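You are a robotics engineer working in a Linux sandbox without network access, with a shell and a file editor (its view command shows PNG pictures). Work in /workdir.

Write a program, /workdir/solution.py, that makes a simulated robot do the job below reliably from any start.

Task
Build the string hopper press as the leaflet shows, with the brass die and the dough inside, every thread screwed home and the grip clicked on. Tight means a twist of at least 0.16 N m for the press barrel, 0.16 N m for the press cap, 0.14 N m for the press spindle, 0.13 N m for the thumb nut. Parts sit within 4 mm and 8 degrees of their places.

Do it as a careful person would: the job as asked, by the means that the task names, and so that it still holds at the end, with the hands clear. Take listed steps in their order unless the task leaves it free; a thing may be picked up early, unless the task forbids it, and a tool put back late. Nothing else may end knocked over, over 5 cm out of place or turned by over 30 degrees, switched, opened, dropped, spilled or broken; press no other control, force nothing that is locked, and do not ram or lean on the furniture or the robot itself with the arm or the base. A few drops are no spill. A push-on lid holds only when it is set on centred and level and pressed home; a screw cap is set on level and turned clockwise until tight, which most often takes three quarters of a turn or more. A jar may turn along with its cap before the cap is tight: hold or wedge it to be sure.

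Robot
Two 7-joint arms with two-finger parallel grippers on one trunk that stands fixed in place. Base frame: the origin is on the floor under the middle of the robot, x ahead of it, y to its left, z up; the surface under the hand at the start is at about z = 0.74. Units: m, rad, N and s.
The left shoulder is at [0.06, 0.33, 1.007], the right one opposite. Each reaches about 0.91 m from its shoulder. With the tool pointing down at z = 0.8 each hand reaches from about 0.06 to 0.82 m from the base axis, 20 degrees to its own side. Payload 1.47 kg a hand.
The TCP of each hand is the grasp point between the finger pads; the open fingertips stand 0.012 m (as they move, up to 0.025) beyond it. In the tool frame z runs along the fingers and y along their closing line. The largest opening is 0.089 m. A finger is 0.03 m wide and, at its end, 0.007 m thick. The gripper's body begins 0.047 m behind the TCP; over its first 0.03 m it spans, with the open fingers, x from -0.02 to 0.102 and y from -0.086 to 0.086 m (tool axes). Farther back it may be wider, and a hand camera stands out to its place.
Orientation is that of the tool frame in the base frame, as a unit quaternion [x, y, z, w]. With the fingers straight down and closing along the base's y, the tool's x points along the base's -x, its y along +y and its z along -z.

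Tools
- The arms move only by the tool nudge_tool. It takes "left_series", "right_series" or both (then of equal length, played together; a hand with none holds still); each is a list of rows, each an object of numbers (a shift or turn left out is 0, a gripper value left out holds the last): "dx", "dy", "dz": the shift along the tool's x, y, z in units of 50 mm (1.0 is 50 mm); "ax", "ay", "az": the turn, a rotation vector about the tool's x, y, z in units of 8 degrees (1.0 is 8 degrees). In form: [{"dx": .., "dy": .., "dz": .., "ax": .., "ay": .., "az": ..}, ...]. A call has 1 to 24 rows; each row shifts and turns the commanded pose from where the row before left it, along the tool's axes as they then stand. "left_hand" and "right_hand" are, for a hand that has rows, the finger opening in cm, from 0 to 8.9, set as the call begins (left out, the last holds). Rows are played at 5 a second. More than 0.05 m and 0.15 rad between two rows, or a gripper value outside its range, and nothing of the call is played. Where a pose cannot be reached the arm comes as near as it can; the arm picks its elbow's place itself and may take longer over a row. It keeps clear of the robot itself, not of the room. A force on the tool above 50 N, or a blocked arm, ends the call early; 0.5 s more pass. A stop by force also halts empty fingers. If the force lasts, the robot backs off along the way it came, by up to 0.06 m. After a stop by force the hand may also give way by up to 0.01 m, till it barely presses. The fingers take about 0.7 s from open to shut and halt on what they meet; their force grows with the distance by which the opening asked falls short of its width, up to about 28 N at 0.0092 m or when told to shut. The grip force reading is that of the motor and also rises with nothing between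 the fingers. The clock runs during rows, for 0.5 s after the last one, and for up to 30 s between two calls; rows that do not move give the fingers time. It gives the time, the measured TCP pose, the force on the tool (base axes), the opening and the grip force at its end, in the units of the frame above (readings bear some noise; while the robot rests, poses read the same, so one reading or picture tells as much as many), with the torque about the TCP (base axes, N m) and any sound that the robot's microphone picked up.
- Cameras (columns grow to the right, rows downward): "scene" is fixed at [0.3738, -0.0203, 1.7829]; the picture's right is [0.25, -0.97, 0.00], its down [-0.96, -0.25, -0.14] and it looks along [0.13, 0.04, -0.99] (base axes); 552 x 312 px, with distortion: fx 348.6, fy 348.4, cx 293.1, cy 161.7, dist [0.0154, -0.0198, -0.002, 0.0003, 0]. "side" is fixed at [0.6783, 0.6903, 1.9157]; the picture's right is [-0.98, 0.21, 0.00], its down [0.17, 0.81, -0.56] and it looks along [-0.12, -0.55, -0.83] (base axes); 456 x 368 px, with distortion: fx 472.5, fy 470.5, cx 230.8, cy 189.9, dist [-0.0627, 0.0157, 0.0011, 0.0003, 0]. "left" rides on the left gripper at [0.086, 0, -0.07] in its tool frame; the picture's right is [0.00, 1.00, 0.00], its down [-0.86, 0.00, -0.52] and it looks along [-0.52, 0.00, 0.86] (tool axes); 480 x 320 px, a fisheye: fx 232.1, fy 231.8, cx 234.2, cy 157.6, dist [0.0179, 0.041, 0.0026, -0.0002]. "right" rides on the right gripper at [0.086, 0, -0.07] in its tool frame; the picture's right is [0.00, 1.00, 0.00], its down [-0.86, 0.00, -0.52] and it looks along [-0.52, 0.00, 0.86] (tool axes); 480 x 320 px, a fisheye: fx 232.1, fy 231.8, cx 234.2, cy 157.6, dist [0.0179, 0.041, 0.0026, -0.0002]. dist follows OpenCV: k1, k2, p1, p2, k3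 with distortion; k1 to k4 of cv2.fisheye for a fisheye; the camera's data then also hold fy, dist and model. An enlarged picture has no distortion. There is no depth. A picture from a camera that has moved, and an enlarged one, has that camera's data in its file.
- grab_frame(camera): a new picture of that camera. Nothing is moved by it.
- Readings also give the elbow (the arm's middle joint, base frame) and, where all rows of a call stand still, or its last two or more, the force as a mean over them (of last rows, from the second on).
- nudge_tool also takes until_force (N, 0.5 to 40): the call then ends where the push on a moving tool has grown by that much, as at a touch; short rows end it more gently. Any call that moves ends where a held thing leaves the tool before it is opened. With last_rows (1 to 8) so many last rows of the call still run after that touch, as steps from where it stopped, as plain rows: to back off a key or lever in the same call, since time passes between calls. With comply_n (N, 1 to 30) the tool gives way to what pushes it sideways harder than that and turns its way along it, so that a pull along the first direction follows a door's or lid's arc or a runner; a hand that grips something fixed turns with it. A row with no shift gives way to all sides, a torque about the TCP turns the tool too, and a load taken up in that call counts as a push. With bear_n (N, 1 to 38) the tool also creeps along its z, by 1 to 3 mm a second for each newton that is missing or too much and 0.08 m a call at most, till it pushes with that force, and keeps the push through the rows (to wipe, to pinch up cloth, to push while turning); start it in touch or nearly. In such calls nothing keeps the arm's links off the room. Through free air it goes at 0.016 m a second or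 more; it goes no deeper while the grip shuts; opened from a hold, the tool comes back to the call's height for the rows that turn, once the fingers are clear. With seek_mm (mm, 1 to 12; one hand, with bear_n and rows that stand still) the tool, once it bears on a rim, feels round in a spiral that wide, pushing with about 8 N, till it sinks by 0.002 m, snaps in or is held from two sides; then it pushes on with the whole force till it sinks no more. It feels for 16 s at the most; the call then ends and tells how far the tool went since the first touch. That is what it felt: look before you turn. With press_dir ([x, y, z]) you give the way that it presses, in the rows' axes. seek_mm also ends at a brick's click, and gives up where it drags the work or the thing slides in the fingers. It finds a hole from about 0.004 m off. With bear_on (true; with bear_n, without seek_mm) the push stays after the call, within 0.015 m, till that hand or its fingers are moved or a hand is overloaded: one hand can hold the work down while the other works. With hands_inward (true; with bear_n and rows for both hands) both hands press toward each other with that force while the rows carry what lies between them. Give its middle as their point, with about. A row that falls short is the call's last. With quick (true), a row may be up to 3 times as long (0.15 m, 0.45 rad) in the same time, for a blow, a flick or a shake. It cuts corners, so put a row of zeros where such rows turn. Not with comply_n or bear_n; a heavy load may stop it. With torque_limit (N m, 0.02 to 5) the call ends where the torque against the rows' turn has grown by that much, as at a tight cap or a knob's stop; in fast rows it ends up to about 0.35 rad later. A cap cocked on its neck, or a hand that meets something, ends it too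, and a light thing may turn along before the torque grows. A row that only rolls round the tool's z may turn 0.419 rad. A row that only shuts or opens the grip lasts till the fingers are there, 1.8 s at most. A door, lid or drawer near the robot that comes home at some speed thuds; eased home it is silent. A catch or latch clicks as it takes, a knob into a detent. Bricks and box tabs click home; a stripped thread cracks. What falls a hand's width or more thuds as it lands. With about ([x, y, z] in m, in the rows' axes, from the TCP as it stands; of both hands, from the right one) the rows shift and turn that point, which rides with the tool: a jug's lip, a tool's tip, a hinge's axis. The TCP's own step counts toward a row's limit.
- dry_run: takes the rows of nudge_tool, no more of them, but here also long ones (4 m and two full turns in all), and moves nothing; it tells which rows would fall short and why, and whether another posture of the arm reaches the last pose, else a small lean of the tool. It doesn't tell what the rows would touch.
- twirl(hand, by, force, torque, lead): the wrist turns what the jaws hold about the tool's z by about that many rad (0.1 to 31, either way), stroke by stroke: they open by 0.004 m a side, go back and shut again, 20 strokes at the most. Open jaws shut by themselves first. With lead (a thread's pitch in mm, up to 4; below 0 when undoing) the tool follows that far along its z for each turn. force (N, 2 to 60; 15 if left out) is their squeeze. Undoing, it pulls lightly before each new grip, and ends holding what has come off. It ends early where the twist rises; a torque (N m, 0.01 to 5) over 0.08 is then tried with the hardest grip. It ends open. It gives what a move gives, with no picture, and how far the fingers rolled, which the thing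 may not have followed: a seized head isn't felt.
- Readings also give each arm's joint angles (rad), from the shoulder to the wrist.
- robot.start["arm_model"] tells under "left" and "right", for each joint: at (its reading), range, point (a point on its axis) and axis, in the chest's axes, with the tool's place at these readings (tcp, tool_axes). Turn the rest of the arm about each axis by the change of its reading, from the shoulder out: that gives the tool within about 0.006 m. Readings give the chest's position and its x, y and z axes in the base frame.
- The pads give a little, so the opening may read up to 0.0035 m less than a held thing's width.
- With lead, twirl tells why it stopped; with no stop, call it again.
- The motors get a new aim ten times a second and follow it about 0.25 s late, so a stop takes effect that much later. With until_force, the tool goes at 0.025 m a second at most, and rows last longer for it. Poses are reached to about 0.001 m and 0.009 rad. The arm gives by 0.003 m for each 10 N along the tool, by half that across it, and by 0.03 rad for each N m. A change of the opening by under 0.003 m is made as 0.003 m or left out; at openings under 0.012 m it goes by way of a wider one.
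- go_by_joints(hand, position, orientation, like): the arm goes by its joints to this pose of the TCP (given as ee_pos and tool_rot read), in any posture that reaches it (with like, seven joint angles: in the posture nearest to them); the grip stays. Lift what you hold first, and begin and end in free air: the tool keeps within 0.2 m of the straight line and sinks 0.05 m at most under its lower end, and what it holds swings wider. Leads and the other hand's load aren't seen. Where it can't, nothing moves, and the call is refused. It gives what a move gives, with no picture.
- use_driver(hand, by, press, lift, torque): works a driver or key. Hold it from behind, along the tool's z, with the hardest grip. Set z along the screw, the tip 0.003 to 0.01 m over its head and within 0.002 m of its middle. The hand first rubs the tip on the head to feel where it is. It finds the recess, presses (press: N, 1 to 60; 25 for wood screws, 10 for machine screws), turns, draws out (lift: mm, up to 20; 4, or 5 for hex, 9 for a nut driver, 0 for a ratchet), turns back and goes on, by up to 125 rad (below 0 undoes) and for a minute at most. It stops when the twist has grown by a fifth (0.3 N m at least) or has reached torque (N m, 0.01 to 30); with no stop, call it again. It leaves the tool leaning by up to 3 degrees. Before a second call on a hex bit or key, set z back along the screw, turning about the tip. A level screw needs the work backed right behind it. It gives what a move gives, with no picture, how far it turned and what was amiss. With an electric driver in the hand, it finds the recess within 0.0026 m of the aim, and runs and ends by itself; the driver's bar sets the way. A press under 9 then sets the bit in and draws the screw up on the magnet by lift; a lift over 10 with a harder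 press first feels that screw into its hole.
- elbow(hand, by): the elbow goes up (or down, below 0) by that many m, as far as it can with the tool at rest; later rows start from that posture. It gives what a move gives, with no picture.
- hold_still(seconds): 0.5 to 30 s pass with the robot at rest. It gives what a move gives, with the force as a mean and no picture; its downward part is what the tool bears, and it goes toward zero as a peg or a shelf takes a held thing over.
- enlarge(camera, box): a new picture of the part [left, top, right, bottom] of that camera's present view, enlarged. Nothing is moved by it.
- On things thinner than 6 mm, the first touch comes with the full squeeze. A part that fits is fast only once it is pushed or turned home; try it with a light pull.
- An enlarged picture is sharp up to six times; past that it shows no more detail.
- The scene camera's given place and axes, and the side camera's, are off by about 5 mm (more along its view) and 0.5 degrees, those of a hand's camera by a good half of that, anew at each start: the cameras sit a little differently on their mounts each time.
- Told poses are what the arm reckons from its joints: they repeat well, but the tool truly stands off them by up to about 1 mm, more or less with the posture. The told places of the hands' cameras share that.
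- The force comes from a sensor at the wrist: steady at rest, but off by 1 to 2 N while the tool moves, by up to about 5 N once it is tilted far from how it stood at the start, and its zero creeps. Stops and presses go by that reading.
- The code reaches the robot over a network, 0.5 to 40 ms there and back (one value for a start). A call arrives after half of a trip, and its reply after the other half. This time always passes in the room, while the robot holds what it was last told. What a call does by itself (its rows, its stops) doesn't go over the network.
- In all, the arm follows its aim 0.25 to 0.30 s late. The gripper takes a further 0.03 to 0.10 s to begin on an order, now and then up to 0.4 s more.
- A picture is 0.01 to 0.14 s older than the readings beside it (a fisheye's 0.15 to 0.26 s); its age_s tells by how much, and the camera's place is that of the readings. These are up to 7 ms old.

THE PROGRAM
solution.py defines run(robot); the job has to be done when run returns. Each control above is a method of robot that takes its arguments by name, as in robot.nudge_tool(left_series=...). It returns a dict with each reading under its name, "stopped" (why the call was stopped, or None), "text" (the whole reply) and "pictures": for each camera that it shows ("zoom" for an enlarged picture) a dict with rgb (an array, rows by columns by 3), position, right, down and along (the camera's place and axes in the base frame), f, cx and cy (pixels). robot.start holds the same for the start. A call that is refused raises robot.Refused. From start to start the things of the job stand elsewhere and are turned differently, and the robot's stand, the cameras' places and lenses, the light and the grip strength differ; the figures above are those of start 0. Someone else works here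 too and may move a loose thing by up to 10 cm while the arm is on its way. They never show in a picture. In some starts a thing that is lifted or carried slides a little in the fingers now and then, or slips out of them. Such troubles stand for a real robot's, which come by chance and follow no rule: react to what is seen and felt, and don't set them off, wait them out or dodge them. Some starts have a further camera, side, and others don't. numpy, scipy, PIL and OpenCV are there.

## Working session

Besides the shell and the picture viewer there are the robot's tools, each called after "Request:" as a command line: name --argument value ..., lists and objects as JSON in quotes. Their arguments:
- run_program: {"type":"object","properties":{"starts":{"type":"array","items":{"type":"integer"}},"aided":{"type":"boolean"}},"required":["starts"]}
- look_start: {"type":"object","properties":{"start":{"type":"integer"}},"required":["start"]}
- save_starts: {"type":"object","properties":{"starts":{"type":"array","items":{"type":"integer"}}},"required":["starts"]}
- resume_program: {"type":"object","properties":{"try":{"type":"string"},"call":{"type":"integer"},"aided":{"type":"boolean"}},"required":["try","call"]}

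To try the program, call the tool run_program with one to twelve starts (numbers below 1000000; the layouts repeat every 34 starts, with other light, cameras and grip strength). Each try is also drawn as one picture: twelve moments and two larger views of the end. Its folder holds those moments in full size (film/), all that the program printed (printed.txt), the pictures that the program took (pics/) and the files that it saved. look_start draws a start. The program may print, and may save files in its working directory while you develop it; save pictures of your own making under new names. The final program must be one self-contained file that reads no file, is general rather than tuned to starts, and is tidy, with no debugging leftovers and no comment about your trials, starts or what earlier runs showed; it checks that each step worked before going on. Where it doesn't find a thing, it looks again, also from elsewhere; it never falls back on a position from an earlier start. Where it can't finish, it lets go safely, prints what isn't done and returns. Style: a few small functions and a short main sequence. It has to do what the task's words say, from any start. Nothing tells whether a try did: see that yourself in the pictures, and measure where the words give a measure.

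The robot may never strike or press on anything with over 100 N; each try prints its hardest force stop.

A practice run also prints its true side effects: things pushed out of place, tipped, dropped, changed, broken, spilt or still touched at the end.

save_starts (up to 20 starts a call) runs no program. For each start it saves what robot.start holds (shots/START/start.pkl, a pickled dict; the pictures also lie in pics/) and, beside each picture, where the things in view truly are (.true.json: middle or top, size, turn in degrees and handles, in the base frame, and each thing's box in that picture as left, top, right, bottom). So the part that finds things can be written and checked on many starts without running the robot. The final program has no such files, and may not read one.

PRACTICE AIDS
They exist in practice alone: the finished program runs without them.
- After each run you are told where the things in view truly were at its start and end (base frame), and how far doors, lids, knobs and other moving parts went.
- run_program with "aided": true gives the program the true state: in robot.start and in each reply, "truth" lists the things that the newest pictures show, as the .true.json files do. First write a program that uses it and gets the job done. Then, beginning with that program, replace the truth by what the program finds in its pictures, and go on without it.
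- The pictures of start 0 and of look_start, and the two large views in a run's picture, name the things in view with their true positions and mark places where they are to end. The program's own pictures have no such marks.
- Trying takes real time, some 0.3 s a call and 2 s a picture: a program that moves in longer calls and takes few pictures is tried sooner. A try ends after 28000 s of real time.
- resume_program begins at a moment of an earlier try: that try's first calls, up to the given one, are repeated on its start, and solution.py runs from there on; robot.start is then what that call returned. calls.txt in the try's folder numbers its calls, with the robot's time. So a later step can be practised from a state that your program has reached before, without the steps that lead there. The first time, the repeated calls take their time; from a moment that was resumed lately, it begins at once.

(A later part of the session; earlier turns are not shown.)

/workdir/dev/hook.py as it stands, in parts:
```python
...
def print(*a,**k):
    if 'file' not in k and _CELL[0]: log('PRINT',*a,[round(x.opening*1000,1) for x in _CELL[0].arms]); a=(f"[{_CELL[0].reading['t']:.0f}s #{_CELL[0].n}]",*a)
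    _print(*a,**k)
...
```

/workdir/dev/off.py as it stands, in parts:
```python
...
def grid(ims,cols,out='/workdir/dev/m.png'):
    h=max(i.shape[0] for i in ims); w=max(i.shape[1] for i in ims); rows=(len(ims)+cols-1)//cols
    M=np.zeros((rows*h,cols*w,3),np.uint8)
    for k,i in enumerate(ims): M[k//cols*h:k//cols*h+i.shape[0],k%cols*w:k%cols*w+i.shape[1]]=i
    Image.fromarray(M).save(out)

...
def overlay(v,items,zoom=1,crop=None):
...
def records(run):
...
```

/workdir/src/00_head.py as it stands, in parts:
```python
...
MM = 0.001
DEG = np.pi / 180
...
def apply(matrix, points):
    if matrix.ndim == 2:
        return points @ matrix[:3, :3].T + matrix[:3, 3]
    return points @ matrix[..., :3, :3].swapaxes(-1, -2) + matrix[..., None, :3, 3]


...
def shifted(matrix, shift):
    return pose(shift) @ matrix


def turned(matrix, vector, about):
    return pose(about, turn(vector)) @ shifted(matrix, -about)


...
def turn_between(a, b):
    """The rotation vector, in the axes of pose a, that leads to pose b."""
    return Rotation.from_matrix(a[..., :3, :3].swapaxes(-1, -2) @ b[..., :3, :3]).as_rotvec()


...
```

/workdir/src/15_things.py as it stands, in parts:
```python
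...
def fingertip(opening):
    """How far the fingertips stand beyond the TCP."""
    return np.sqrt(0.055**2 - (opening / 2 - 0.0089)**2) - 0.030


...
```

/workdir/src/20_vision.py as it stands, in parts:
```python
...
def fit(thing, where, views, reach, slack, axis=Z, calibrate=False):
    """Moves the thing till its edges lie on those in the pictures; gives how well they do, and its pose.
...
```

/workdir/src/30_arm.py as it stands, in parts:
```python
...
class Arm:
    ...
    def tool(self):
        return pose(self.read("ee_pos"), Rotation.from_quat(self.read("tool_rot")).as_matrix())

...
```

View /workdir/runs/030_start33/film.png

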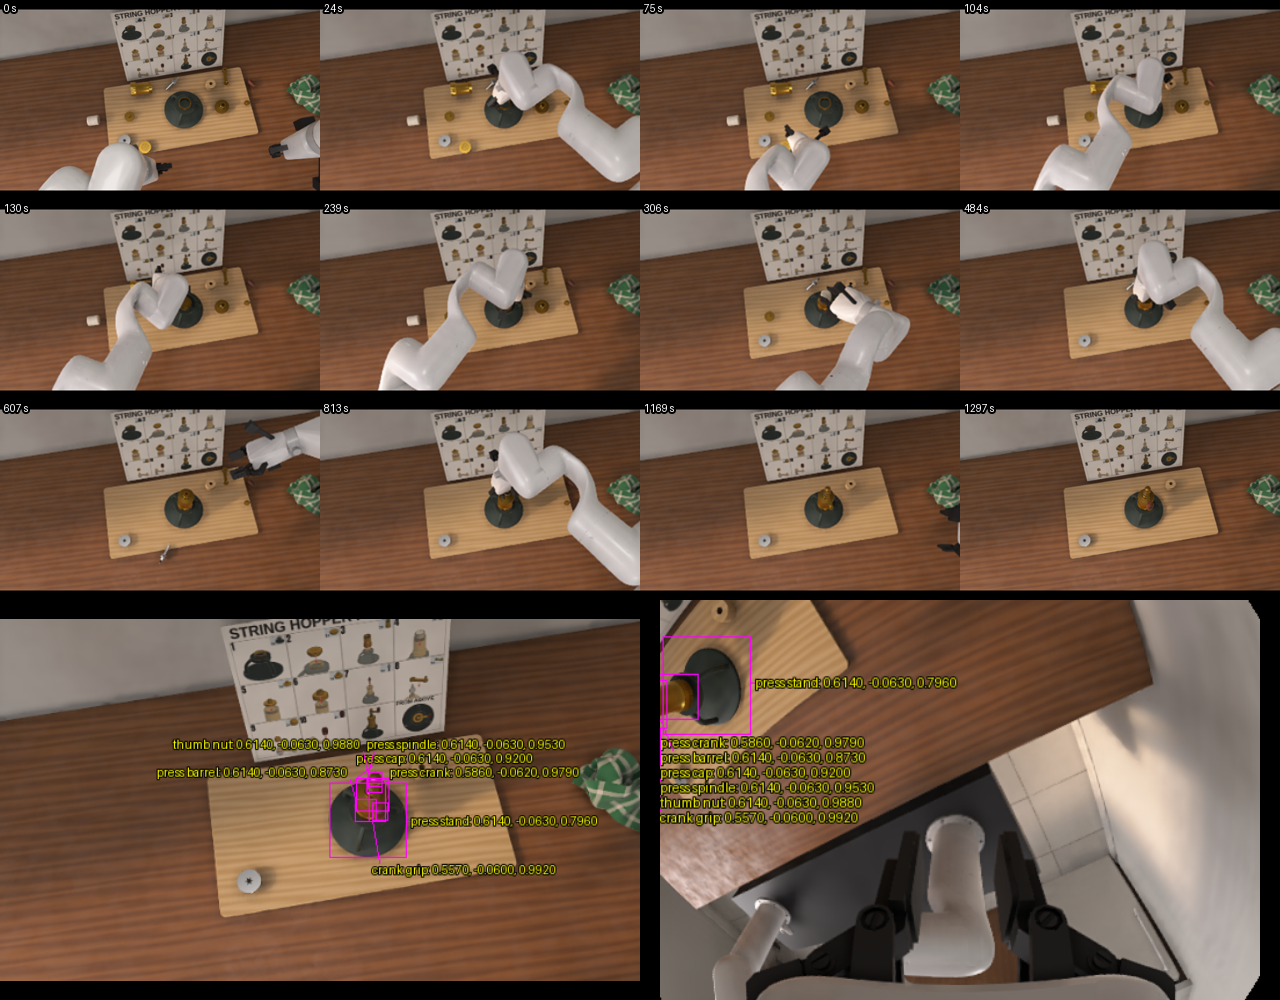

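```bash
cd /workdir && sed -n '/mount spindle/,/#285/p' runs/030_start33/log.txt | cut -c1-220 | head -40; echo; sed -n '/#215/,/#232/p' runs/030_start32/log.txt | cut -c1-220; sed -n '214,221p' runs/030_start32/calls.txt | cut -c1-300; echo; sed -n '/#433/,$p' runs/030_start30/log.txt | cut -c1-220
```

```text
[510s #238] mount spindle
[519s #245]   seen spindle [0.64, -0.08, 0.36, 0.16, 0.21, 0.32, 0.18, 0.63, 0.62, 0.63, 0.15, 0.06, 0.1, 0.61, 0.55, 0.61] [709.5  -6.7 755.3] tilt 81.0 yaw 34 moved [-4.  -1.9 -0.6] ERR [-0.7  0.8 -0.8]
[519s #245] plan_hold right spindle cost 9.3 w 6/18 lean 15 slant 75 tip [ 0.2 -6.  79.6] cpu 7
[532s #247] plan_hold left spindle cost 11.9 w 24/36 lean 42 slant 120 tip [ 1.3  2.5 62.9] cpu 5
[543s #251]   fit approach spindle 0.63 moved [ 0.2  0.  -0. ] turned [ 0.  -0.  -0.3] ERR [-0.4  0.8 -0.8]
[547s #254] grasp right w 5.7 f 26.6 cpu 0
[549s #255] plan_seat right [614.1 -62.7 927.1] tilt 0.0 yaw 33 cpu 0
[549s #255] set_on right
[554s #259]   fit measure_load spindle 0.37 moved [-1.   1.4 -0.8] turned [-3.1 -1.9  0. ] ERR [-1.   2.9 -0.8]
[554s #259]   alt 0.64 [548.  -50.7 963.1] tilt 12.0 yaw 33 ERR [ 4.5 -5.2 -5.1] truth tilt 1 TAKEN
[554s #260]   fit measure_press cap 1.06 moved [-0.4 -0.4  0. ] turned [-0. -0.  0.] ERR [-0.3 -0.1 -1.1]
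[562s #264]   stop nudge_tool stopped in row 13 (right hand): the force on the tool change
[574s #265]   stop nudge_tool stopped in row 3 (right hand): it sank and bears again, or is held from two sides; the commanded pose is now the measured one
[574s #265]   seek ['the right tool went since the first touch: [0.0022, 0.0032, -0.0184]']
[578s #266] lower right True off [ 2.5  4.1 -2.9] force [-0.4  0.8 -2. ] cpu 0
[579s #267]    ['heard: thud']
[596s #278]   seen stand [0.87] [613.7 -62.8 749.7] tilt 0.0 yaw 0 moved [-1.   0.2 -0.4] ERR [-0.3  0.2 -0.3]
[602s #285]   seen spindle [-0.0, 0.07, 0.06, 0.09, 0.08] [ 623.2  -78.8 1006.6] tilt 171.2 yaw -21 moved [  9.9 -10.1   5.1] ERR [ 173.6 -119.   215.4]
[622s #297] mount spindle
[636s #305]   seen spindle [0.54, 0.18, 0.15, -0.01, 0.0, 0.22, 0.18, 0.3, 0.24, 0.27, 0.22, 0.23, 0.15, 0.54, 0.56, 0.56] [478.1  22.3 757. ] tilt 95.3 yaw 86 moved [ 2.4 -2.6 -0.2] ERR [-0.1 -0.1 -0.5]
[636s #305] plan_hold left spindle cost 7.8 w 24/36 lean 10 slant 105 tip [-5.6  0.7 55.8] cpu 3
[636s #305] plan_seat left None cpu 0
[642s #306] plan_hold right spindle cost 4.2 w 24/36 lean 35 slant 60 tip [-0.3  0.  36.6] cpu 2
[642s #306] plan_seat right [612.7 -62.9 926.7] tilt 0.0 yaw -87 cpu 0
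[650s #310]   fit approach spindle 0.67 moved [-0.5 -0.2 -0. ] turned [-0.  -0.   0.1] ERR [-0.6 -0.3 -0.5]
[655s #313] grasp right w 24.8 f 27.9 cpu 0
[656s #314] plan_seat right [612.7 -62.9 926.7] tilt 0.0 yaw -87 cpu 0
[656s #314] set_on right
[662s #319]   fit measure_load spindle 0.65 moved [ 0.2  0.6 -0.5] turned [ 1.7  0.5 -0. ] ERR [ 0.   0.9 -0.8]
[662s #319]   alt 0.69 [ 612.6 -138.2  965.4] tilt 1.1 yaw -87 ERR [ 0.   0.4 -1.9] truth tilt 0 
[662s #320]   fit measure_press cap 0.91 moved [1.7 0.4 0. ] turned [ 0.  0. -0.] ERR [ 0.4  0.5 -1.4]
[670s #324]   stop nudge_tool stopped in row 13 (right hand): the force on the tool change
[688s #325]   seek ['the right tool went since the first touch: [-0.0021, 0.0003, -0.0002]']
[689s #326]   stop nudge_tool stopped in row 2 (right hand): the force on the tool changed
[689s #326] lower right True off [-0.7  0.8 -0.9] force [-0.6 -3.2  0.3] cpu 0
[698s #334]   seen spindle [0.72, 0.18, 0.64, 0.6, 0.58] [614.1 -63.2 926.6] tilt 0.2 yaw -90 moved [-0.2 -0.6 -0.1] ERR [ 0.2 -0.1 -0.7]
[698s #334]   upright spindle 0.73 [614.2 -63.  926.6] tilt 0.0 yaw -90 ERR [ 0.2  0.  -0.7]
[698s #334] screw spindle
[704s #338]   fit approach spindle 0.76 moved [-0.3  0.2 -0. ] turned [ 0. -0. -0.] ERR [-0.1  0.2 -0.7]
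[769s #341]    ['fingers rolled: 18.675']

[399s #215]   fit approach cap 0.91 moved [ 0.2 -0.1  0. ] turned [-0.  0.  0.] ERR [-0.5 -0.4 -1.1]
[405s #219] PRINT Trouble: the fingers missed the cap [87.8, 36.0]
[405s #219] clear_hands
[411s #221] survey
[424s #231] recognise cap 1.13 [ 0.6 -1.5 -1.9]; indle 0.80 [ 0.9 -0.9 -1.1]; crank 1.10 [-0.5 -1.4 -2.6]; b nut 0.94 [ 0.4 -0.9 -0.1]; grip 0.79 [-0.3 -1.8 -0.5]; r die 0.94  FOUND ['cap', 'crank', 'thumb nut', 'star di
[424s #231] mount cap
[438s #237]   seen cap [1.03, 0.07, -0.01, 0.21, 0.04, 0.1, 0.65, 1.03, 1.03, 1.03, 0.64, 0.65, 0.65] [ 700.9 -170.   748.8] tilt 0.2 yaw 21 moved [-0.7  0.5  0.6] ERR [-0.1 -0.9 -1.4]
[438s #237] plan_hold right cap cost 0.8 w 24/36 lean 0 slant 0 tip [-0.   0.  20.2] cpu 2
[438s #237] plan_seat right [594.2  24.  908.6] tilt 0.0 yaw 30 cpu 0
[446s #241]   fit approach cap 0.90 moved [-0.   0.1  0. ] turned [ 0.1 -0.   0. ] ERR [-0.1 -0.8 -1.4]
[451s #244] grasp right w 23.4 f 28.3 cpu 0
[452s #245] plan_seat right [594.2  24.  908.6] tilt 0.0 yaw 60 cpu 0
[452s #245] set_on right
[457s #249]   fit measure_load cap 0.84 moved [-0.2 -0.3  0.1] turned [0.1 0.1 0. ] ERR [ 0.1 -0.1 -1.2]
[457s #249]   alt 0.84 [619.   -1.1 945. ] tilt 0.2 yaw 60 ERR [ 0.1 -0.1 -1.2] truth tilt 0 
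[457s #250]   fit measure_press barrel 0.93 moved [-0.3 -1.3  0. ] turned [-0.  0. -0.] ERR [-0.1 -0.3 -0.4]
[464s #254]   stop nudge_tool stopped in row 11 (right hand): the force on the tool change
[464s #254] lower right True off [ 0.6  0.2 -0.2] force [ 1.5  0.5 -1.7] cpu 0
[474s #262]   seen cap [0.91, 0.18] [593.8  22.6 908.1] tilt 0.2 yaw 60 moved [-0.1 -0.2 -0.5] ERR [-0.1 -0.4 -1.1]
[474s #262]   upright cap 0.92 [593.9  22.6 908.1] tilt 0.0 yaw 63 ERR [-0.1 -0.4 -1.1]
[474s #262] screw cap
[481s #267]   fit approach cap 0.77 moved [0.2 0.2 0. ] turned [ 0. -0.  0.] ERR [ 0.  -0.2 -1.1]
[545s #270]    ['fingers rolled: 18.675']
[566s #271]   stop twirl the twist at the wrist rose to the torque asked for
[566s #271]    ['fingers rolled: 0.175', 'stopped: the twist at the wrist rose to the torque asked for']
[574s #278]   seen cap [0.89, 0.18] [594.   22.5 902.2] tilt 0.0 yaw 66 moved [-0.  -0.3 -0.7] ERR [ 0.  -0.5 -1. ]
[574s #278]   upright cap 0.90 [594.1  22.5 902.7] tilt 0.0 yaw 61 ERR [ 0.1 -0.5 -0.5]
[574s #278] mount spindle
[582s #284]   seen spindle [0.63, 0.27, 0.08, 0.43, 0.34, 0.06, 0.2, 0.63, 0.63, 0.63, 0.23, 0.16, 0.03, 0.63, 0.57, 0.6] [ 796.3 -134.3  754.4] tilt 80.3 yaw -178 moved [-1.8  0.7 -0.2] ERR [ 0.  -0.1 -1.3]
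[582s #284] plan_hold right spindle cost 9.8 w 6/18 lean 29 slant 75 tip [-3.8 -4.7 79.6] cpu 8
[595s #285] plan_hold left spindle cost 14.7 w 6/18 lean 55 slant 30 tip [ 4.   5.  63.9] cpu 5
[606s #289]   fit approach spindle 0.58 moved [ 0.4 -1.1  0. ] turned [-0.1 -0.   0.1] ERR [ 0.4 -1.2 -1.2]
[610s #292] grasp right w 5.3 f 26.8 cpu 0
[612s #293] plan_seat right [594.1  22.5 926.6] tilt 0.0 yaw -119 cpu 0
[612s #293] set_on right
[617s #296]   fit measure_load spindle 0.72 moved [-0.2  0.3  0.1] turned [ 0.7  0.3 -0. ] ERR [ 0.8 -0.2 -0.5]
[617s #296]   alt 0.76 [539.  -40.2 967.2] tilt 10.7 yaw -120 ERR [-1.4  5.3 -0.8] truth tilt 1 
[617s #297]   fit measure_press cap 0.94 moved [-0.1 -0.2 -0. ] turned [-0.  0.  0.] ERR [-0.  -0.7 -0.6]
[626s #301]   stop nudge_tool stopped in row 17 (right hand): the force on the tool change
[626s #301] lower right True off [ 0.5  0.7 -0.7] force [ 3.2  0.7 -1.2] cpu 0
[637s #310]   seen spindle [0.8, 0.12, 0.81, 0.7, 0.79] [593.7  22.6 926.3] tilt 0.2 yaw -111 moved [-0.2  0.3 -0.3] ERR [-0.2 -0.4 -1. ]
[637s #310]   upright spindle 0.80 [593.8  22.6 926.3] tilt 0.0 yaw -115 ERR [-0.2 -0.4 -1. ]
[637s #310] screw spindle
[643s #314]   fit approach spindle 0.77 moved [ 0.   0.3 -0. ] turned [-0. -0. -0.] ERR [-0.2 -0.2 -1.1]
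[710s #317]    ['fingers rolled: 18.675']
[754s #318]   stop twirl the twist at the wrist rose to the torque asked for
[754s #318]    ['fingers rolled: 6.144', 'stopped: the twist at the wrist rose to the torque asked for']
[762s #325]   seen spindle [0.82, 0.1, 0.83, 0.68, 0.83] [594.2  22.9 914.7] tilt 0.2 yaw -101 moved [ 0.4 -0.1 -1.4] ERR [ 0.2 -0.2 -0.6]
[762s #325]   upright spindle 0.83 [594.2  22.7 914.7] tilt 0.0 yaw -105 ERR [ 0.2 -0.3 -0.7]
[762s #325] mount crank
[771s #332]   seen crank [0.97, 0.2, 0.71, 0.37, 0.47, 0.98, 0.57, 0.94, 0.94, 0.93, 0.52, 0.53, 0.55] [ 473.3 -124.6  742. ] tilt 11.2 yaw 4 moved [-0.5  0.7  1.4] ERR [-0.  -0.8 -0.2]
[771s #332] plan_hold right crank cost 2.6 w 21/33 lean 4 slant 15 tip [-8.2  0.   6.1] cpu 3
[771s #332] plan_seat right [594.2  22.7 966.6] tilt 0.0 yaw 165 cpu 0
[782s #337]   fit approach crank 0.82 moved [-0.5  0.3 -0. ] turned [ 0.  -0.  -0.1] ERR [-0.5 -0.5 -0.2]
[787s #340] grasp right w 20.6 f 27.6 cpu 0
[788s #341] plan_seat right [594.2  22.7 966.6] tilt 0.0 yaw 165 cpu 0
[788s #341] set_on right
[794s #345]   fit measure_load crank 0.92 moved [ 0.1  0.1 -0.2] turned [0.3 0.3 0.5] ERR [ 0.2 -0.6 -0.4]
[794s #345]   alt 0.92 [ 569.8   -1.7 1020. ] tilt 0.2 yaw 165 ERR [ 0.2 -0.6 -0.5] truth tilt 0 
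[794s #346]   fit measure_press spindle 0.69 moved [ 0.1 -0.4 -0. ] turned [0.  0.  0.1] ERR [ 0.3 -0.7 -0.7]
[805s #351]   stop nudge_tool stopped in row 6 (right hand): the force on the tool changed
[805s #351] lower right True off [-0.7 -0.  -0.2] force [ 0.1 -0.1  0.8] cpu 0
[816s #359]   seen crank [1.01, 0.55] [594.6  22.6 968.4] tilt 7.7 yaw 167 moved [-1.2 -0.8 -2. ] ERR [-0.5 -0.1 -0.9]
[816s #359]   upright crank 0.48 [593.8  21.9 964.4] tilt 0.1 yaw 166 ERR [ 0.2 -0.1 -1.1]
[816s #359] mount thumb nut
[822s #365]   seen thumb nut [0.85, 0.46, 0.78, 0.48, 0.42, 0.84, 0.43, 0.84, 0.85, 0.85, 0.44, 0.45, 0.44] [ 663.5 -264.4  739.3] tilt 0.5 yaw 34 moved [-0.9  0.5 -0.6] ERR [-0.5 -0.4 -0.8]
[822s #365] plan_hold right thumb nut cost 2.0 w 22/34 lean 1 slant 0 tip [-2.3 -3.3  4.2] cpu 5
[822s #365] plan_seat right [594.3  22.3 984.6] tilt 0.0 yaw 75 cpu 0
[833s #369]   fit approach thumb nut 0.74 moved [ 0.1 -0.  -0. ] turned [ 0. -0. -0.] ERR [-0.4 -0.4 -0.8]
[838s #372] grasp right w 21.7 f 28.0 cpu 0
[839s #373] plan_seat right [594.3  22.3 984.6] tilt 0.0 yaw 45 cpu 0
[839s #373] set_on right
[842s #376]   fit measure_load thumb nut 0.72 moved [-0.2  0.2 -0.2] turned [ 0.5 -0.1 -0. ] ERR [ 0.6 -0.5 -0.8]
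[842s #376]   alt 0.72 [ 594.6   -2.4 1020.2] tilt 0.6 yaw 45 ERR [ 0.6 -0.5 -0.9] truth tilt 1 
[842s #377]   fit measure_press spindle 0.58 moved [0.6 0.4 0. ] turned [ 0.  0. -0.] ERR [ 0.9 -0.3 -0.7]
[849s #381]   stop nudge_tool stopped in row 12 (right hand): the force on the tool change
[849s #381] lower right True off [-0.5 -0.2 -0.2] force [ 0.6 -0.1 -0.6] cpu 0
[858s #389]   seen thumb nut [0.64, 0.49] [593.9  22.5 983.4] tilt 0.5 yaw 45 moved [-0.9 -0.2 -1.2] ERR [-0.1 -0.5 -1.7]
[858s #389]   upright thumb nut 0.64 [594.   22.5 983.4] tilt 0.0 yaw 45 ERR [ 0.  -0.5 -1.7]
[858s #389] screw thumb nut
[864s #393]   fit approach thumb nut 0.61 moved [-0.5 -0.  -0. ] turned [ 0.  0. -0.] ERR [-0.5 -0.5 -1.7]
[928s #396]    ['fingers rolled: 18.5']
[997s #397]    ['fingers rolled: 18.85']
[1018s #398]   stop twirl the twist at the wrist rose to the torque asked for
[1018s #398]    ['fingers rolled: 0.541', 'stopped: the twist at the wrist rose to the torque asked for']
[1026s #405]   seen thumb nut [0.59, 0.37] [593.9  22.1 977.7] tilt 1.4 yaw 46 moved [ 0.4 -0.1 -1.9] ERR [-0.  -0.7 -1.4]
[1026s #405]   upright thumb nut 0.63 [594.   22.4 977.7] tilt 0.0 yaw 45 ERR [ 0.  -0.6 -1.4]
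[1026s #405] mount grip
[1033s #411]   upright crank 0.98 [594.3  22.1 966.5] tilt 0.0 yaw 161 ERR [ 0.3 -0.7 -1. ]
[1043s #418]   seen grip [0.58, 0.18, 0.22, 0.43, 0.38, 0.69, 0.58, 0.69, 0.69, 0.69, 0.44, 0.44, 0.44] [ 612.6 -162.3  760.4] tilt 87.7 yaw 146 moved [-0.6  0.6  0.6] ERR [-0.9 -1.2  0.1]
[1043s #418] plan_hold right grip cost 4.4 w 22/34 lean 13 slant 75 tip [-0.  -3.9 16.5] cpu 4
[1043s #418] plan_seat right [539.4  40.8 977.6] tilt 0.0 yaw 161 cpu 0
[1055s #423]   fit approach grip 0.52 moved [0.1 0.1 0. ] turned [ 0.  -0.   0.1] ERR [-0.8 -1.1  0.1]
[1060s #426] grasp right w 22.7 f 27.9 cpu 0
[1061s #427] plan_seat right [539.4  40.8 977.6] tilt 0.0 yaw 161 cpu 0
[1061s #427] set_on right
[1066s #431]   fit measure_load grip 0.52 moved [ 0.3  0.5 -0.4] turned [ 3.8 -1.1 -0. ] ERR [-0.2  0.6 -2. ]
[1066s #431]   alt 0.54 [ 491.6  -28.1 1021.9] tilt 15.0 yaw 161 ERR [ 0.2  1.7 -0.7] truth tilt 1 
[1066s #432]   fit measure_press crank 0.96 moved [-0.1  0.3 -0. ] turned [ 0. -0. -0.] ERR [ 0.2 -0.4 -1. ]
[1074s #436]   stop nudge_tool stopped in row 11 (right hand): the force on the tool change
[1078s #437]   stop nudge_tool stopped in row 3 (right hand): it sank and bears again, or is held from two sides; the commanded pose is now the measured one
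[1078s #437]   seek ['the right tool went since the first touch: [0.0003, 0.0, -0.0133]']
[1079s #438] lower right True off [ 0.4  1.2 -1. ] force [ 1.2 -1.2 -0.5] cpu 0
[1088s #446]   seen grip [0.63, 0.56] [539.2  40.5 974.9] tilt 0.6 yaw 158 moved [-0.2 -0.8 -0.7] ERR [ 0.1 -0.6 -1.1]
[1088s #446]   upright grip 0.62 [539.1  40.4 974.8] tilt 0.0 yaw 165 ERR [ 0.1 -0.6 -1.2]
[1088s #446] click grip
[1097s #450]   stop nudge_tool stopped in row 10 (right hand): the force on the tool change
[1102s #452]   stop nudge_tool stopped in row 15 (right hand): the force on the tool change
[1102s #452]    ['heard: snap']
[1111s #460]   seen grip [0.68, 0.6] [539.4  41.7 974.2] tilt 0.1 yaw 164 moved [ 0.4  1.3 -0.6] ERR [-0.6 -0.3 -0.8]
[1111s #460]   upright grip 0.69 [539.4  41.7 974.3] tilt 0.0 yaw 162 ERR [-0.6 -0.3 -0.7]
[1111s #460] screw thumb nut
[1116s #464]   fit approach thumb nut 0.57 moved [-0.3  0.1 -0. ] turned [ 0. -0.  0.] ERR [-0.3 -0.5 -1.4]
[1129s #467]   stop twirl the twist at the wrist rose to the torque asked for
[1129s #467]    ['fingers rolled: 0.017', 'stopped: the twist at the wrist rose to the torque asked for']
[1132s #468] clear_hands
[1134s #469] end MB 602 ['brass die', 'barrel', 'dough', 'piston', 'cap', 'spindle', 'crank', 'thumb nut', 'grip']
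214 399.4 s nudge_tool
215 399.4 s enlarge
216 400.2 s nudge_tool
217 402.6 s nudge_tool
218 404.0 s nudge_tool
219 405.1 s nudge_tool
220 407.9 s nudge_tool
221 411.4 s go_by_joints

[1093s #433]   stop twirl the twist at the wrist rose to the torque asked for
[1093s #433]    ['fingers rolled: 0.367', 'stopped: the twist at the wrist rose to the torque asked for']
[1102s #440]   seen thumb nut [0.6, 0.4] [598.1  16.1 978.2] tilt 5.1 yaw -172 moved [ 0.4  0.  -1.5] ERR [-0.1 -0.7 -0.8]
[1102s #440]   upright thumb nut 0.65 [597.9  15.1 978.5] tilt 0.0 yaw -171 ERR [-0.1 -0.9 -0.6]
[1102s #440] mount grip
[1110s #446]   upright crank 0.83 [598.8  14.9 966.1] tilt 0.0 yaw -145 ERR [ 0.4 -0.4 -1.4]
[1122s #454]   seen grip [0.65, 0.58, 0.45, 0.43, 0.64, 0.58, 0.58, 0.64, 0.65, 0.64, 0.44, 0.44, 0.45] [ 613.9 -181.9  760.5] tilt 87.6 yaw 33 moved [-0.7 -1.  -0.9] ERR [-0.9  0.8  0.2]
[1122s #454] plan_hold right grip cost 4.1 w 22/34 lean 43 slant 45 tip [ 0.1  2.1 14. ] cpu 4
[1122s #454] plan_seat right [551.2 -18.2 977.6] tilt 0.0 yaw -175 cpu 0
[1133s #458]   fit approach grip 0.48 moved [0.2 0.1 0.1] turned [0.1 0.1 0. ] ERR [-0.7  0.9  0.3]
[1137s #461] grasp right w 22.0 f 27.7 cpu 0
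[1139s #462] plan_seat right [551.2 -18.2 977.6] tilt 0.0 yaw 35 cpu 0
[1139s #462] set_on right
[1145s #467]   fit measure_load grip 0.71 moved [0.  0.1 0.3] turned [0.9 0.7 0. ] ERR [-0.9 -0.2 -1.2]
[1145s #467]   alt 0.76 [ 550.8   32.4 1021.5] tilt 1.8 yaw 35 ERR [-1.  -0.1 -0.5] truth tilt 0 
[1145s #468]   fit measure_press crank 0.80 moved [-0.6  0.2  0. ] turned [0.  0.  0.2] ERR [-0.2 -0.1 -1.4]
[1152s #472]   stop nudge_tool stopped in row 8 (right hand): the force on the tool changed
[1171s #473]   seek ['the right tool went since the first touch: [-0.0009, 0.0005, -0.0005]']
[1172s #474]   stop nudge_tool stopped in row 3 (right hand): the force on the tool changed
[1172s #474] lower right True off [-1.1  0.5 -2.5] force [ 0.1 -1.  -1.3] cpu 0
[1183s #483]   seen grip [0.63, 0.56] [549.9 -17.6 975.5] tilt 0.7 yaw 36 moved [-0.8  0.5 -0.1] ERR [-0.2 -0.5 -0.5]
[1183s #483]   upright grip 0.64 [549.9 -17.5 975.3] tilt 0.0 yaw 30 ERR [-0.2 -0.5 -0.7]
[1183s #483] click grip
[1191s #487]   stop nudge_tool stopped in row 11 (right hand): the force on the tool change
[1191s #487]    ['heard: snap']
[1199s #495]   seen grip [0.59, 0.54] [550.3 -16.8 974. ] tilt 0.3 yaw 29 moved [ 0.4  0.7 -1.4] ERR [ 0.2  0.2 -1. ]
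[1199s #495]   upright grip 0.63 [550.2 -16.9 974.1] tilt 0.0 yaw 37 ERR [ 0.2  0.1 -0.9]
[1199s #495] screw thumb nut
[1204s #499]   fit approach thumb nut 0.60 moved [-0.  -0.3  0. ] turned [ 0. -0.  0.] ERR [-0.1 -1.1 -0.6]
[1220s #502]   stop twirl the twist at the wrist rose to the torque asked for
[1220s #502]    ['fingers rolled: 0.262', 'stopped: the twist at the wrist rose to the torque asked for']
[1222s #503] clear_hands
[1225s #504] end MB 600 ['brass die', 'barrel', 'dough', 'piston', 'cap', 'spindle', 'crank', 'thumb nut', 'grip']
```

```bash
cd /workdir && cat dev/rec.py dev/off.py
```

```text
# usage: rec.py [full] RUN:n,n,name RUN:...   -> dev/m.png
import sys; sys.path.insert(0,'/workdir/dev')
from off import *
ims=[]; full='full' in sys.argv
for arg in [a for a in sys.argv[1:] if ':' in a]:
    run,keys=arg.split(':'); keys=keys.split(','); seen=set()
    for r in records(run):
        if (str(r['n']) in keys or r['thing'].name in keys) and (r['n'],r['thing']) not in seen:
            seen.add((r['n'],r['thing']))
            for v in r['views']:
                im=overlay(v,[(r['thing'],r['where'])],2,crop=250) if not full else cv2.resize(overlay(v,[(r['thing'],r['where'])],2),(320,320),interpolation=cv2.INTER_AREA)
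                cv2.putText(im,f"{run[-2:]} {r['n']} {r['tag'][:9]} {r['score']:.2f}",(3,14),0,0.5,(255,255,255),1); ims.append(im)
grid(ims[:16 if full else 20],min(len(ims),4 if full else 5))
import json,glob,sys,time,pickle
from PIL import Image
for f in sorted(glob.glob('/workdir/src/[0-9]*.py')): exec(compile(open(f).read(),f,'exec'))
sys.path.insert(0,'/workdir/dev'); from truth import truth
np.set_printoptions(precision=4,suppress=True,linewidth=200)
class FakeRobot:
    class Refused(Exception): pass
    def __init__(s,n): s.start=pickle.load(open(f'/workdir/shots/{n}/start.pkl','rb'))
def grid(ims,cols,out='/workdir/dev/m.png'):
    h=max(i.shape[0] for i in ims); w=max(i.shape[1] for i in ims); rows=(len(ims)+cols-1)//cols
    M=np.zeros((rows*h,cols*w,3),np.uint8)
    for k,i in enumerate(ims): M[k//cols*h:k//cols*h+i.shape[0],k%cols*w:k%cols*w+i.shape[1]]=i
    Image.fromarray(M).save(out)

NAMES={'brass die':DIE,'press barrel':BARREL,'rice dough roll':DOUGH,'press piston':PISTON,'press cap':CAP,'press spindle':SPINDLE,'press crank':CRANK,'thumb nut':NUT,'crank grip':GRIP,'steel star die':STAR_DIE}
RUNS=sorted(glob.glob('/workdir/runs/02[34]_start*'))
def load(r):
    d=pickle.load(open(r+'/data.pkl','rb')); lenses={'left':Lens(),'right':Lens()}; V=[]; PL={}
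    for s in d['shots']:
        v=View(colours(s['rgb']),lenses[s['arm']],s['camera'],s['focus'],s['centre'],(hand_shape(round(s['opening']/MM))[0],s['tool']),PL)
        v.tag,v.arm,v.rgb=s['tag'],s['arm'],s['rgb']; V.append(v)
    T=d['truth']; S=np.array([*T['press stand']['centre'][:2],BOARD_TOP])
    for v in V[:2]:
        p=v.at_height(np.stack(np.meshgrid(np.arange(480),np.arange(480)),-1),BOARD_TOP)
        ring=(abs(norm(p-S)-0.125)<0.02)&(v.silhouette(*v.hand)==0)
        v.lens.board_colour=np.median(v.colours[ring],axis=0)
    return V,T,S,lenses
def overlay(v,items,zoom=1,crop=None):
    im=cv2.resize(v.rgb,None,fx=zoom,fy=zoom,interpolation=cv2.INTER_CUBIC)
    for thing,where in items:
        p,*_=thing.edges(apply(inverse(where),v.eye),thing.radius/22); w=apply(where,p); w=w[v.shows(w,{**v.blockers,thing:where})] if len(w) else w
        for x,y in (v.project(w)+0.5)*zoom-0.5: cv2.circle(im,(int(x*16),int(y*16)),12,(0,255,255),-1,cv2.LINE_AA,4)
    if crop:
        thing,where=items[0]; c=apply(where,thing.middle); px=v.project(c)*zoom; h=thing.radius*v.scale(c)*zoom*1.15
        im=cv2.resize(cv2.getRectSubPix(im,(int(2*h),int(2*h)),tuple(map(float,px))),(crop,crop),interpolation=cv2.INTER_AREA)
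    return im
def fitted(r,name):
    ALL=pickle.load(open('/workdir/dev/fits.pkl','rb')); V,T,S,lenses=load([x for x in RUNS if x.endswith(r)][0]); w,C=ALL[r,name]
    for a in C: lenses[a].correction=C[a]
    return w,[v for v in V if v.tag==name]

def prepared(r):
    V,T,S,lenses=load(r); P=V[0].places; P[STAND]=P[LEGS]=find_stand(V[:3]); P.update(find_furniture(V[:3]))
    for arm in lenses: _,P[STAND]=fit(STAND,P[STAND],[v for v in V if v.tag=='calib' and v.arm==arm],12*MM,(20,1,0.05,0.01),calibrate=True)
    P[BOARD]=P[SOCKET]=fit(BOARD,P[BOARD],V[:3],0.01,(30,.01,.01,10))[1]
    return V,T,P,lenses

BYNAME={t.name:t for t in (*PARTS,STAND,LEGS,STAR_DIE,TABLE,BOARD,SOCKET,LEAFLET)}
def records(run):
    R=pickle.load(open(glob.glob(f'/workdir/runs/*{run}/rec.pkl')[-1],'rb'))
    for r in R:
        P={BYNAME[n]:w for n,w in r['places'].items() if n in BYNAME}; r['thing']=BYNAME[r['thing']]; V=[]
        for s in r['views']:
            rgb=cv2.imdecode(s['jpg'],1); v=View(colours(rgb),Lens(s['corr'],s['board']),s['told'],s['focus'],s['centre'],(hand_shape(s['opening'])[0],s['tool']),P); v.rgb=rgb; V.append(v)
        r['views']=V; r['places']=P
    return R
```

```bash
cd /workdir && export OMP_NUM_THREADS=1 OPENBLAS_NUM_THREADS=1; cat > dev/t7.py <<'EOF'
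import sys; sys.path.insert(0,'/workdir/dev')
from off import *
ims=[]
for run,n in (('030_start33',259),('030_start32',296),('030_start33',319)):
    r=[r for r in records(run) if r['n']==n][0]; v=r['views'][0]; part=r['thing']; held=r['guess']; tool=v.hand[1]; closing=tool[:3,1]
    print(r['truth'], apply(held,part.middle), 'tool',tool[:3,3],tool[:3,2],closing)
    pinch=apply(tool,(fingertip(0.006)-0.008)*Z)
    slid=[shifted(turned(held,closing*a*DEG,pinch),-d*MM*Z) for a in range(-36,37,12) for d in (0,6)]
    F=[fit(part,g,[v],5*MM,(3,0.3,1,5),closing) for g in slid]
    for s,w in F: print(f"{s:.2f}",(apply(w,part.middle)-r['truth']['centre'])*1000,turn_between(held,w)/DEG, 'bottom',w[:3,3]*1000)
    b=max(F,key=first)
    ims+=[overlay(v,[(part,w)],2,crop=420) for w in (held,r['where'],b[1])]
grid(ims,3)
EOF
timeout 200 python dev/t7.py
```

```text
{'name': 'press spindle', 'centre': [0.539, -0.039, 1.005], 'size': [0.025, 0.025, 0.076], 'yaw': 126.0, 'tilt': 1, 'foot_top_z': [0.967, 1.043]} [ 0.539  -0.0375  1.005 ] tool [ 0.5281 -0.0233  1.0538] [ 0.5424 -0.799  -0.2596] [-0.8268 -0.5626  0.0042]
0.24 [-15.0754  23.7786   7.5647] [36.0024  0.89   -0.1539] bottom [511.373    3.141  982.1871]
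0.21 [-14.7235  23.191    1.5481] [36.2369  0.7692 -0.0207] bottom [511.6983   2.6834 976.2605]
0.25 [-10.1779  16.4528   2.8936] [21.475   0.8126  0.0488] bottom [520.7756 -11.1949 972.9093]
0.22 [-10.9686  17.5446  -3.5719] [19.1744  0.7748  0.0676] bottom [520.7695 -11.2817 965.9136]
0.21 [-6.5536 11.1214 -0.3587] [ 8.3461  0.5701 -0.0033] bottom [529.0358 -23.425  967.4115]
0.18 [-6.8932 11.5725 -5.5346] [14.159   0.3032  0.197 ] bottom [526.8011 -19.7433 962.9918]
0.45 [-1.4564  3.6228 -1.2708] [-3.91   -0.0343  0.0144] bottom [538.8235 -37.4546 966.1583]
0.39 [-1.534   3.7454 -7.1475] [-6.0337 -0.1645  0.004 ] bottom [539.5724 -38.4536 960.3978]
0.63 [ 3.4478 -3.5474 -0.3265] [-12.7632  -0.2534   0.0516] bottom [546.974  -49.3769 967.9258]
0.64 [ 4.5385 -5.1897 -5.0979] [-12.2353  -0.3943   0.0741] bottom [547.959  -50.6837 963.0807]
0.27 [ 11.6129 -15.4935   5.7981] [-22.3594  -0.5018  -0.0096] bottom [558.5316 -66.2878 975.9311]
0.33 [ 11.2658 -15.0814  -0.2893] [-22.0371  -0.6314   0.065 ] bottom [558.1555 -65.6602 969.765 ]
-0.09 [ 15.2783 -20.8977  10.1226] [-34.5118  -0.8806   0.1241] bottom [566.2216 -77.4501 984.0293]
0.05 [ 16.3956 -22.5938   5.6737] [-33.3166  -1.0328   0.1537] bottom [567.0686 -78.5424 979.1458]
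{'name': 'press spindle', 'centre': [0.543, -0.052, 1.005], 'size': [0.025, 0.025, 0.076], 'yaw': -23.0, 'tilt': 1, 'foot_top_z': [0.967, 1.043]} [ 0.544  -0.0525  1.0044] tool [ 0.5504 -0.0691  1.0529] [-0.3681  0.8929 -0.2594] [ 0.9247  0.3807 -0.0018]
0.14 [ 11.572  -26.1747   6.0812] [ 26.5485 -21.1351  -0.0508] bottom [562.5888 -97.6968 979.902 ]
0.15 [ 11.0337 -24.8797   0.8554] [ 28.0507 -22.1653   0.0417] bottom [562.5153 -97.2677 975.3609]
0.18 [  7.5233 -16.2897   2.0845] [ 16.0567 -12.5457  -0.3958] bottom [555.5929 -80.4848 971.8269]
0.18 [  7.083  -15.2555  -3.459 ] [ 17.2427 -13.5213  -0.2865] bottom [555.5068 -80.3211 966.6499]
0.43 [ 3.9559 -7.6395  0.4397] [ 9.4746 -7.29    0.0075] bottom [550.0465 -66.9098 968.6278]
0.30 [ 4.8481 -9.7793 -6.3976] [ 6.7365 -5.0094 -0.0507] bottom [550.1035 -66.9032 961.3709]
0.75 [ 0.7998 -0.1422 -0.5398] [-0.6477  0.4794 -0.021 ] bottom [543.5706 -51.777  966.8127]
0.53 [ 0.5215  0.5046 -6.2697] [-2.0123  1.5831 -0.0058] bottom [542.8599 -50.0616 961.1134]
0.76 [-1.3842  5.2793 -0.8036] [-8.4076  6.9225 -0.0394] bottom [538.9981 -40.2173 967.2048]
0.75 [-2.1452  7.1097 -5.4788] [-8.0127  6.7682 -0.0514] bottom [538.4132 -38.5973 962.4812]
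0.35 [-5.8133 16.1185  3.8388] [-20.2978  16.3213   0.0071] bottom [530.9324 -20.6799 974.9667]
0.39 [-6.3636 17.6151 -1.2723] [-17.6414  13.8107   0.1051] bottom [531.0221 -21.2831 968.8802]
-0.22 [-9.1128 24.0633  9.6114] [-27.5492  22.2895  -0.0815] bottom [525.7095  -7.7885 983.8755]
-0.21 [-9.7603 25.6393  4.4006] [-26.4947  21.4158  -0.0871] bottom [525.3303  -6.903  978.1538]
{'name': 'press spindle', 'centre': [0.613, -0.138, 1.005], 'size': [0.025, 0.025, 0.076], 'yaw': 1.0, 'tilt': 0, 'foot_top_z': [0.967, 1.043]} [ 0.6129 -0.1377  1.0047] tool [ 0.6115 -0.1587  1.0151] [ 0.068   0.8636 -0.4996] [ 0.997  -0.0768  0.003 ]
0.27 [-0.2333 -1.6585 -3.2712] [ -4.2189 -33.1028  -0.1539] bottom [ 611.1224 -160.3304  970.3045]
0.28 [-0.1404 -0.2188 -8.3163] [ -4.4505 -35.2195  -0.1182] bottom [ 611.1556 -160.0426  966.0514]
0.29 [-0.0954 -0.2237 -3.9146] [ -2.5525 -18.4538  -0.0853] bottom [ 611.8166 -150.2335  965.4188]
0.27 [-0.1654 -0.2997 -7.9852] [ -3.6493 -29.5588  -0.1029] bottom [ 611.4284 -156.9772  964.3544]
0.55 [-0.085  -0.37   -1.6396] [-0.9471 -3.7823 -0.06  ] bottom [ 612.3892 -140.9122  965.8   ]
0.59 [ 0.0545  1.0877 -4.4462] [-0.6116 -1.2758 -0.0617] bottom [ 612.6674 -137.8005  962.9162]
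0.66 [ 0.0344  1.072  -1.1376] [-0.3694  1.7277 -0.1021] bottom [ 612.7094 -135.8373  966.2296]
0.64 [ 0.1453  2.422  -3.8303] [-0.0933  4.1472 -0.0582] bottom [ 612.9231 -132.8927  963.6162]
0.57 [0.1647 2.2497 0.9008] [ 0.9485 12.4987  0.1006] bottom [ 613.3434 -127.6121  969.1413]
0.57 [ 0.2479  3.2731 -2.9145] [ 0.8571 11.7536  0.1191] bottom [ 613.3905 -127.0698  965.2226]
0.46 [0.2524 3.9017 3.2057] [ 2.487  24.0455  0.1935] bottom [ 614.0228 -118.7294  973.844 ]
0.47 [ 0.3487  4.9437 -1.4084] [ 2.0114 21.045   0.1559] bottom [ 613.9228 -119.5197  968.4639]
0.46 [0.3684 4.9093 4.2255] [ 2.9328 27.9471  0.2233] bottom [ 614.2807 -115.409   975.9983]
0.39 [0.4243 6.3997 1.5504] [ 3.936  34.5228  0.241 ] bottom [ 614.7229 -110.2082  975.5954]
```

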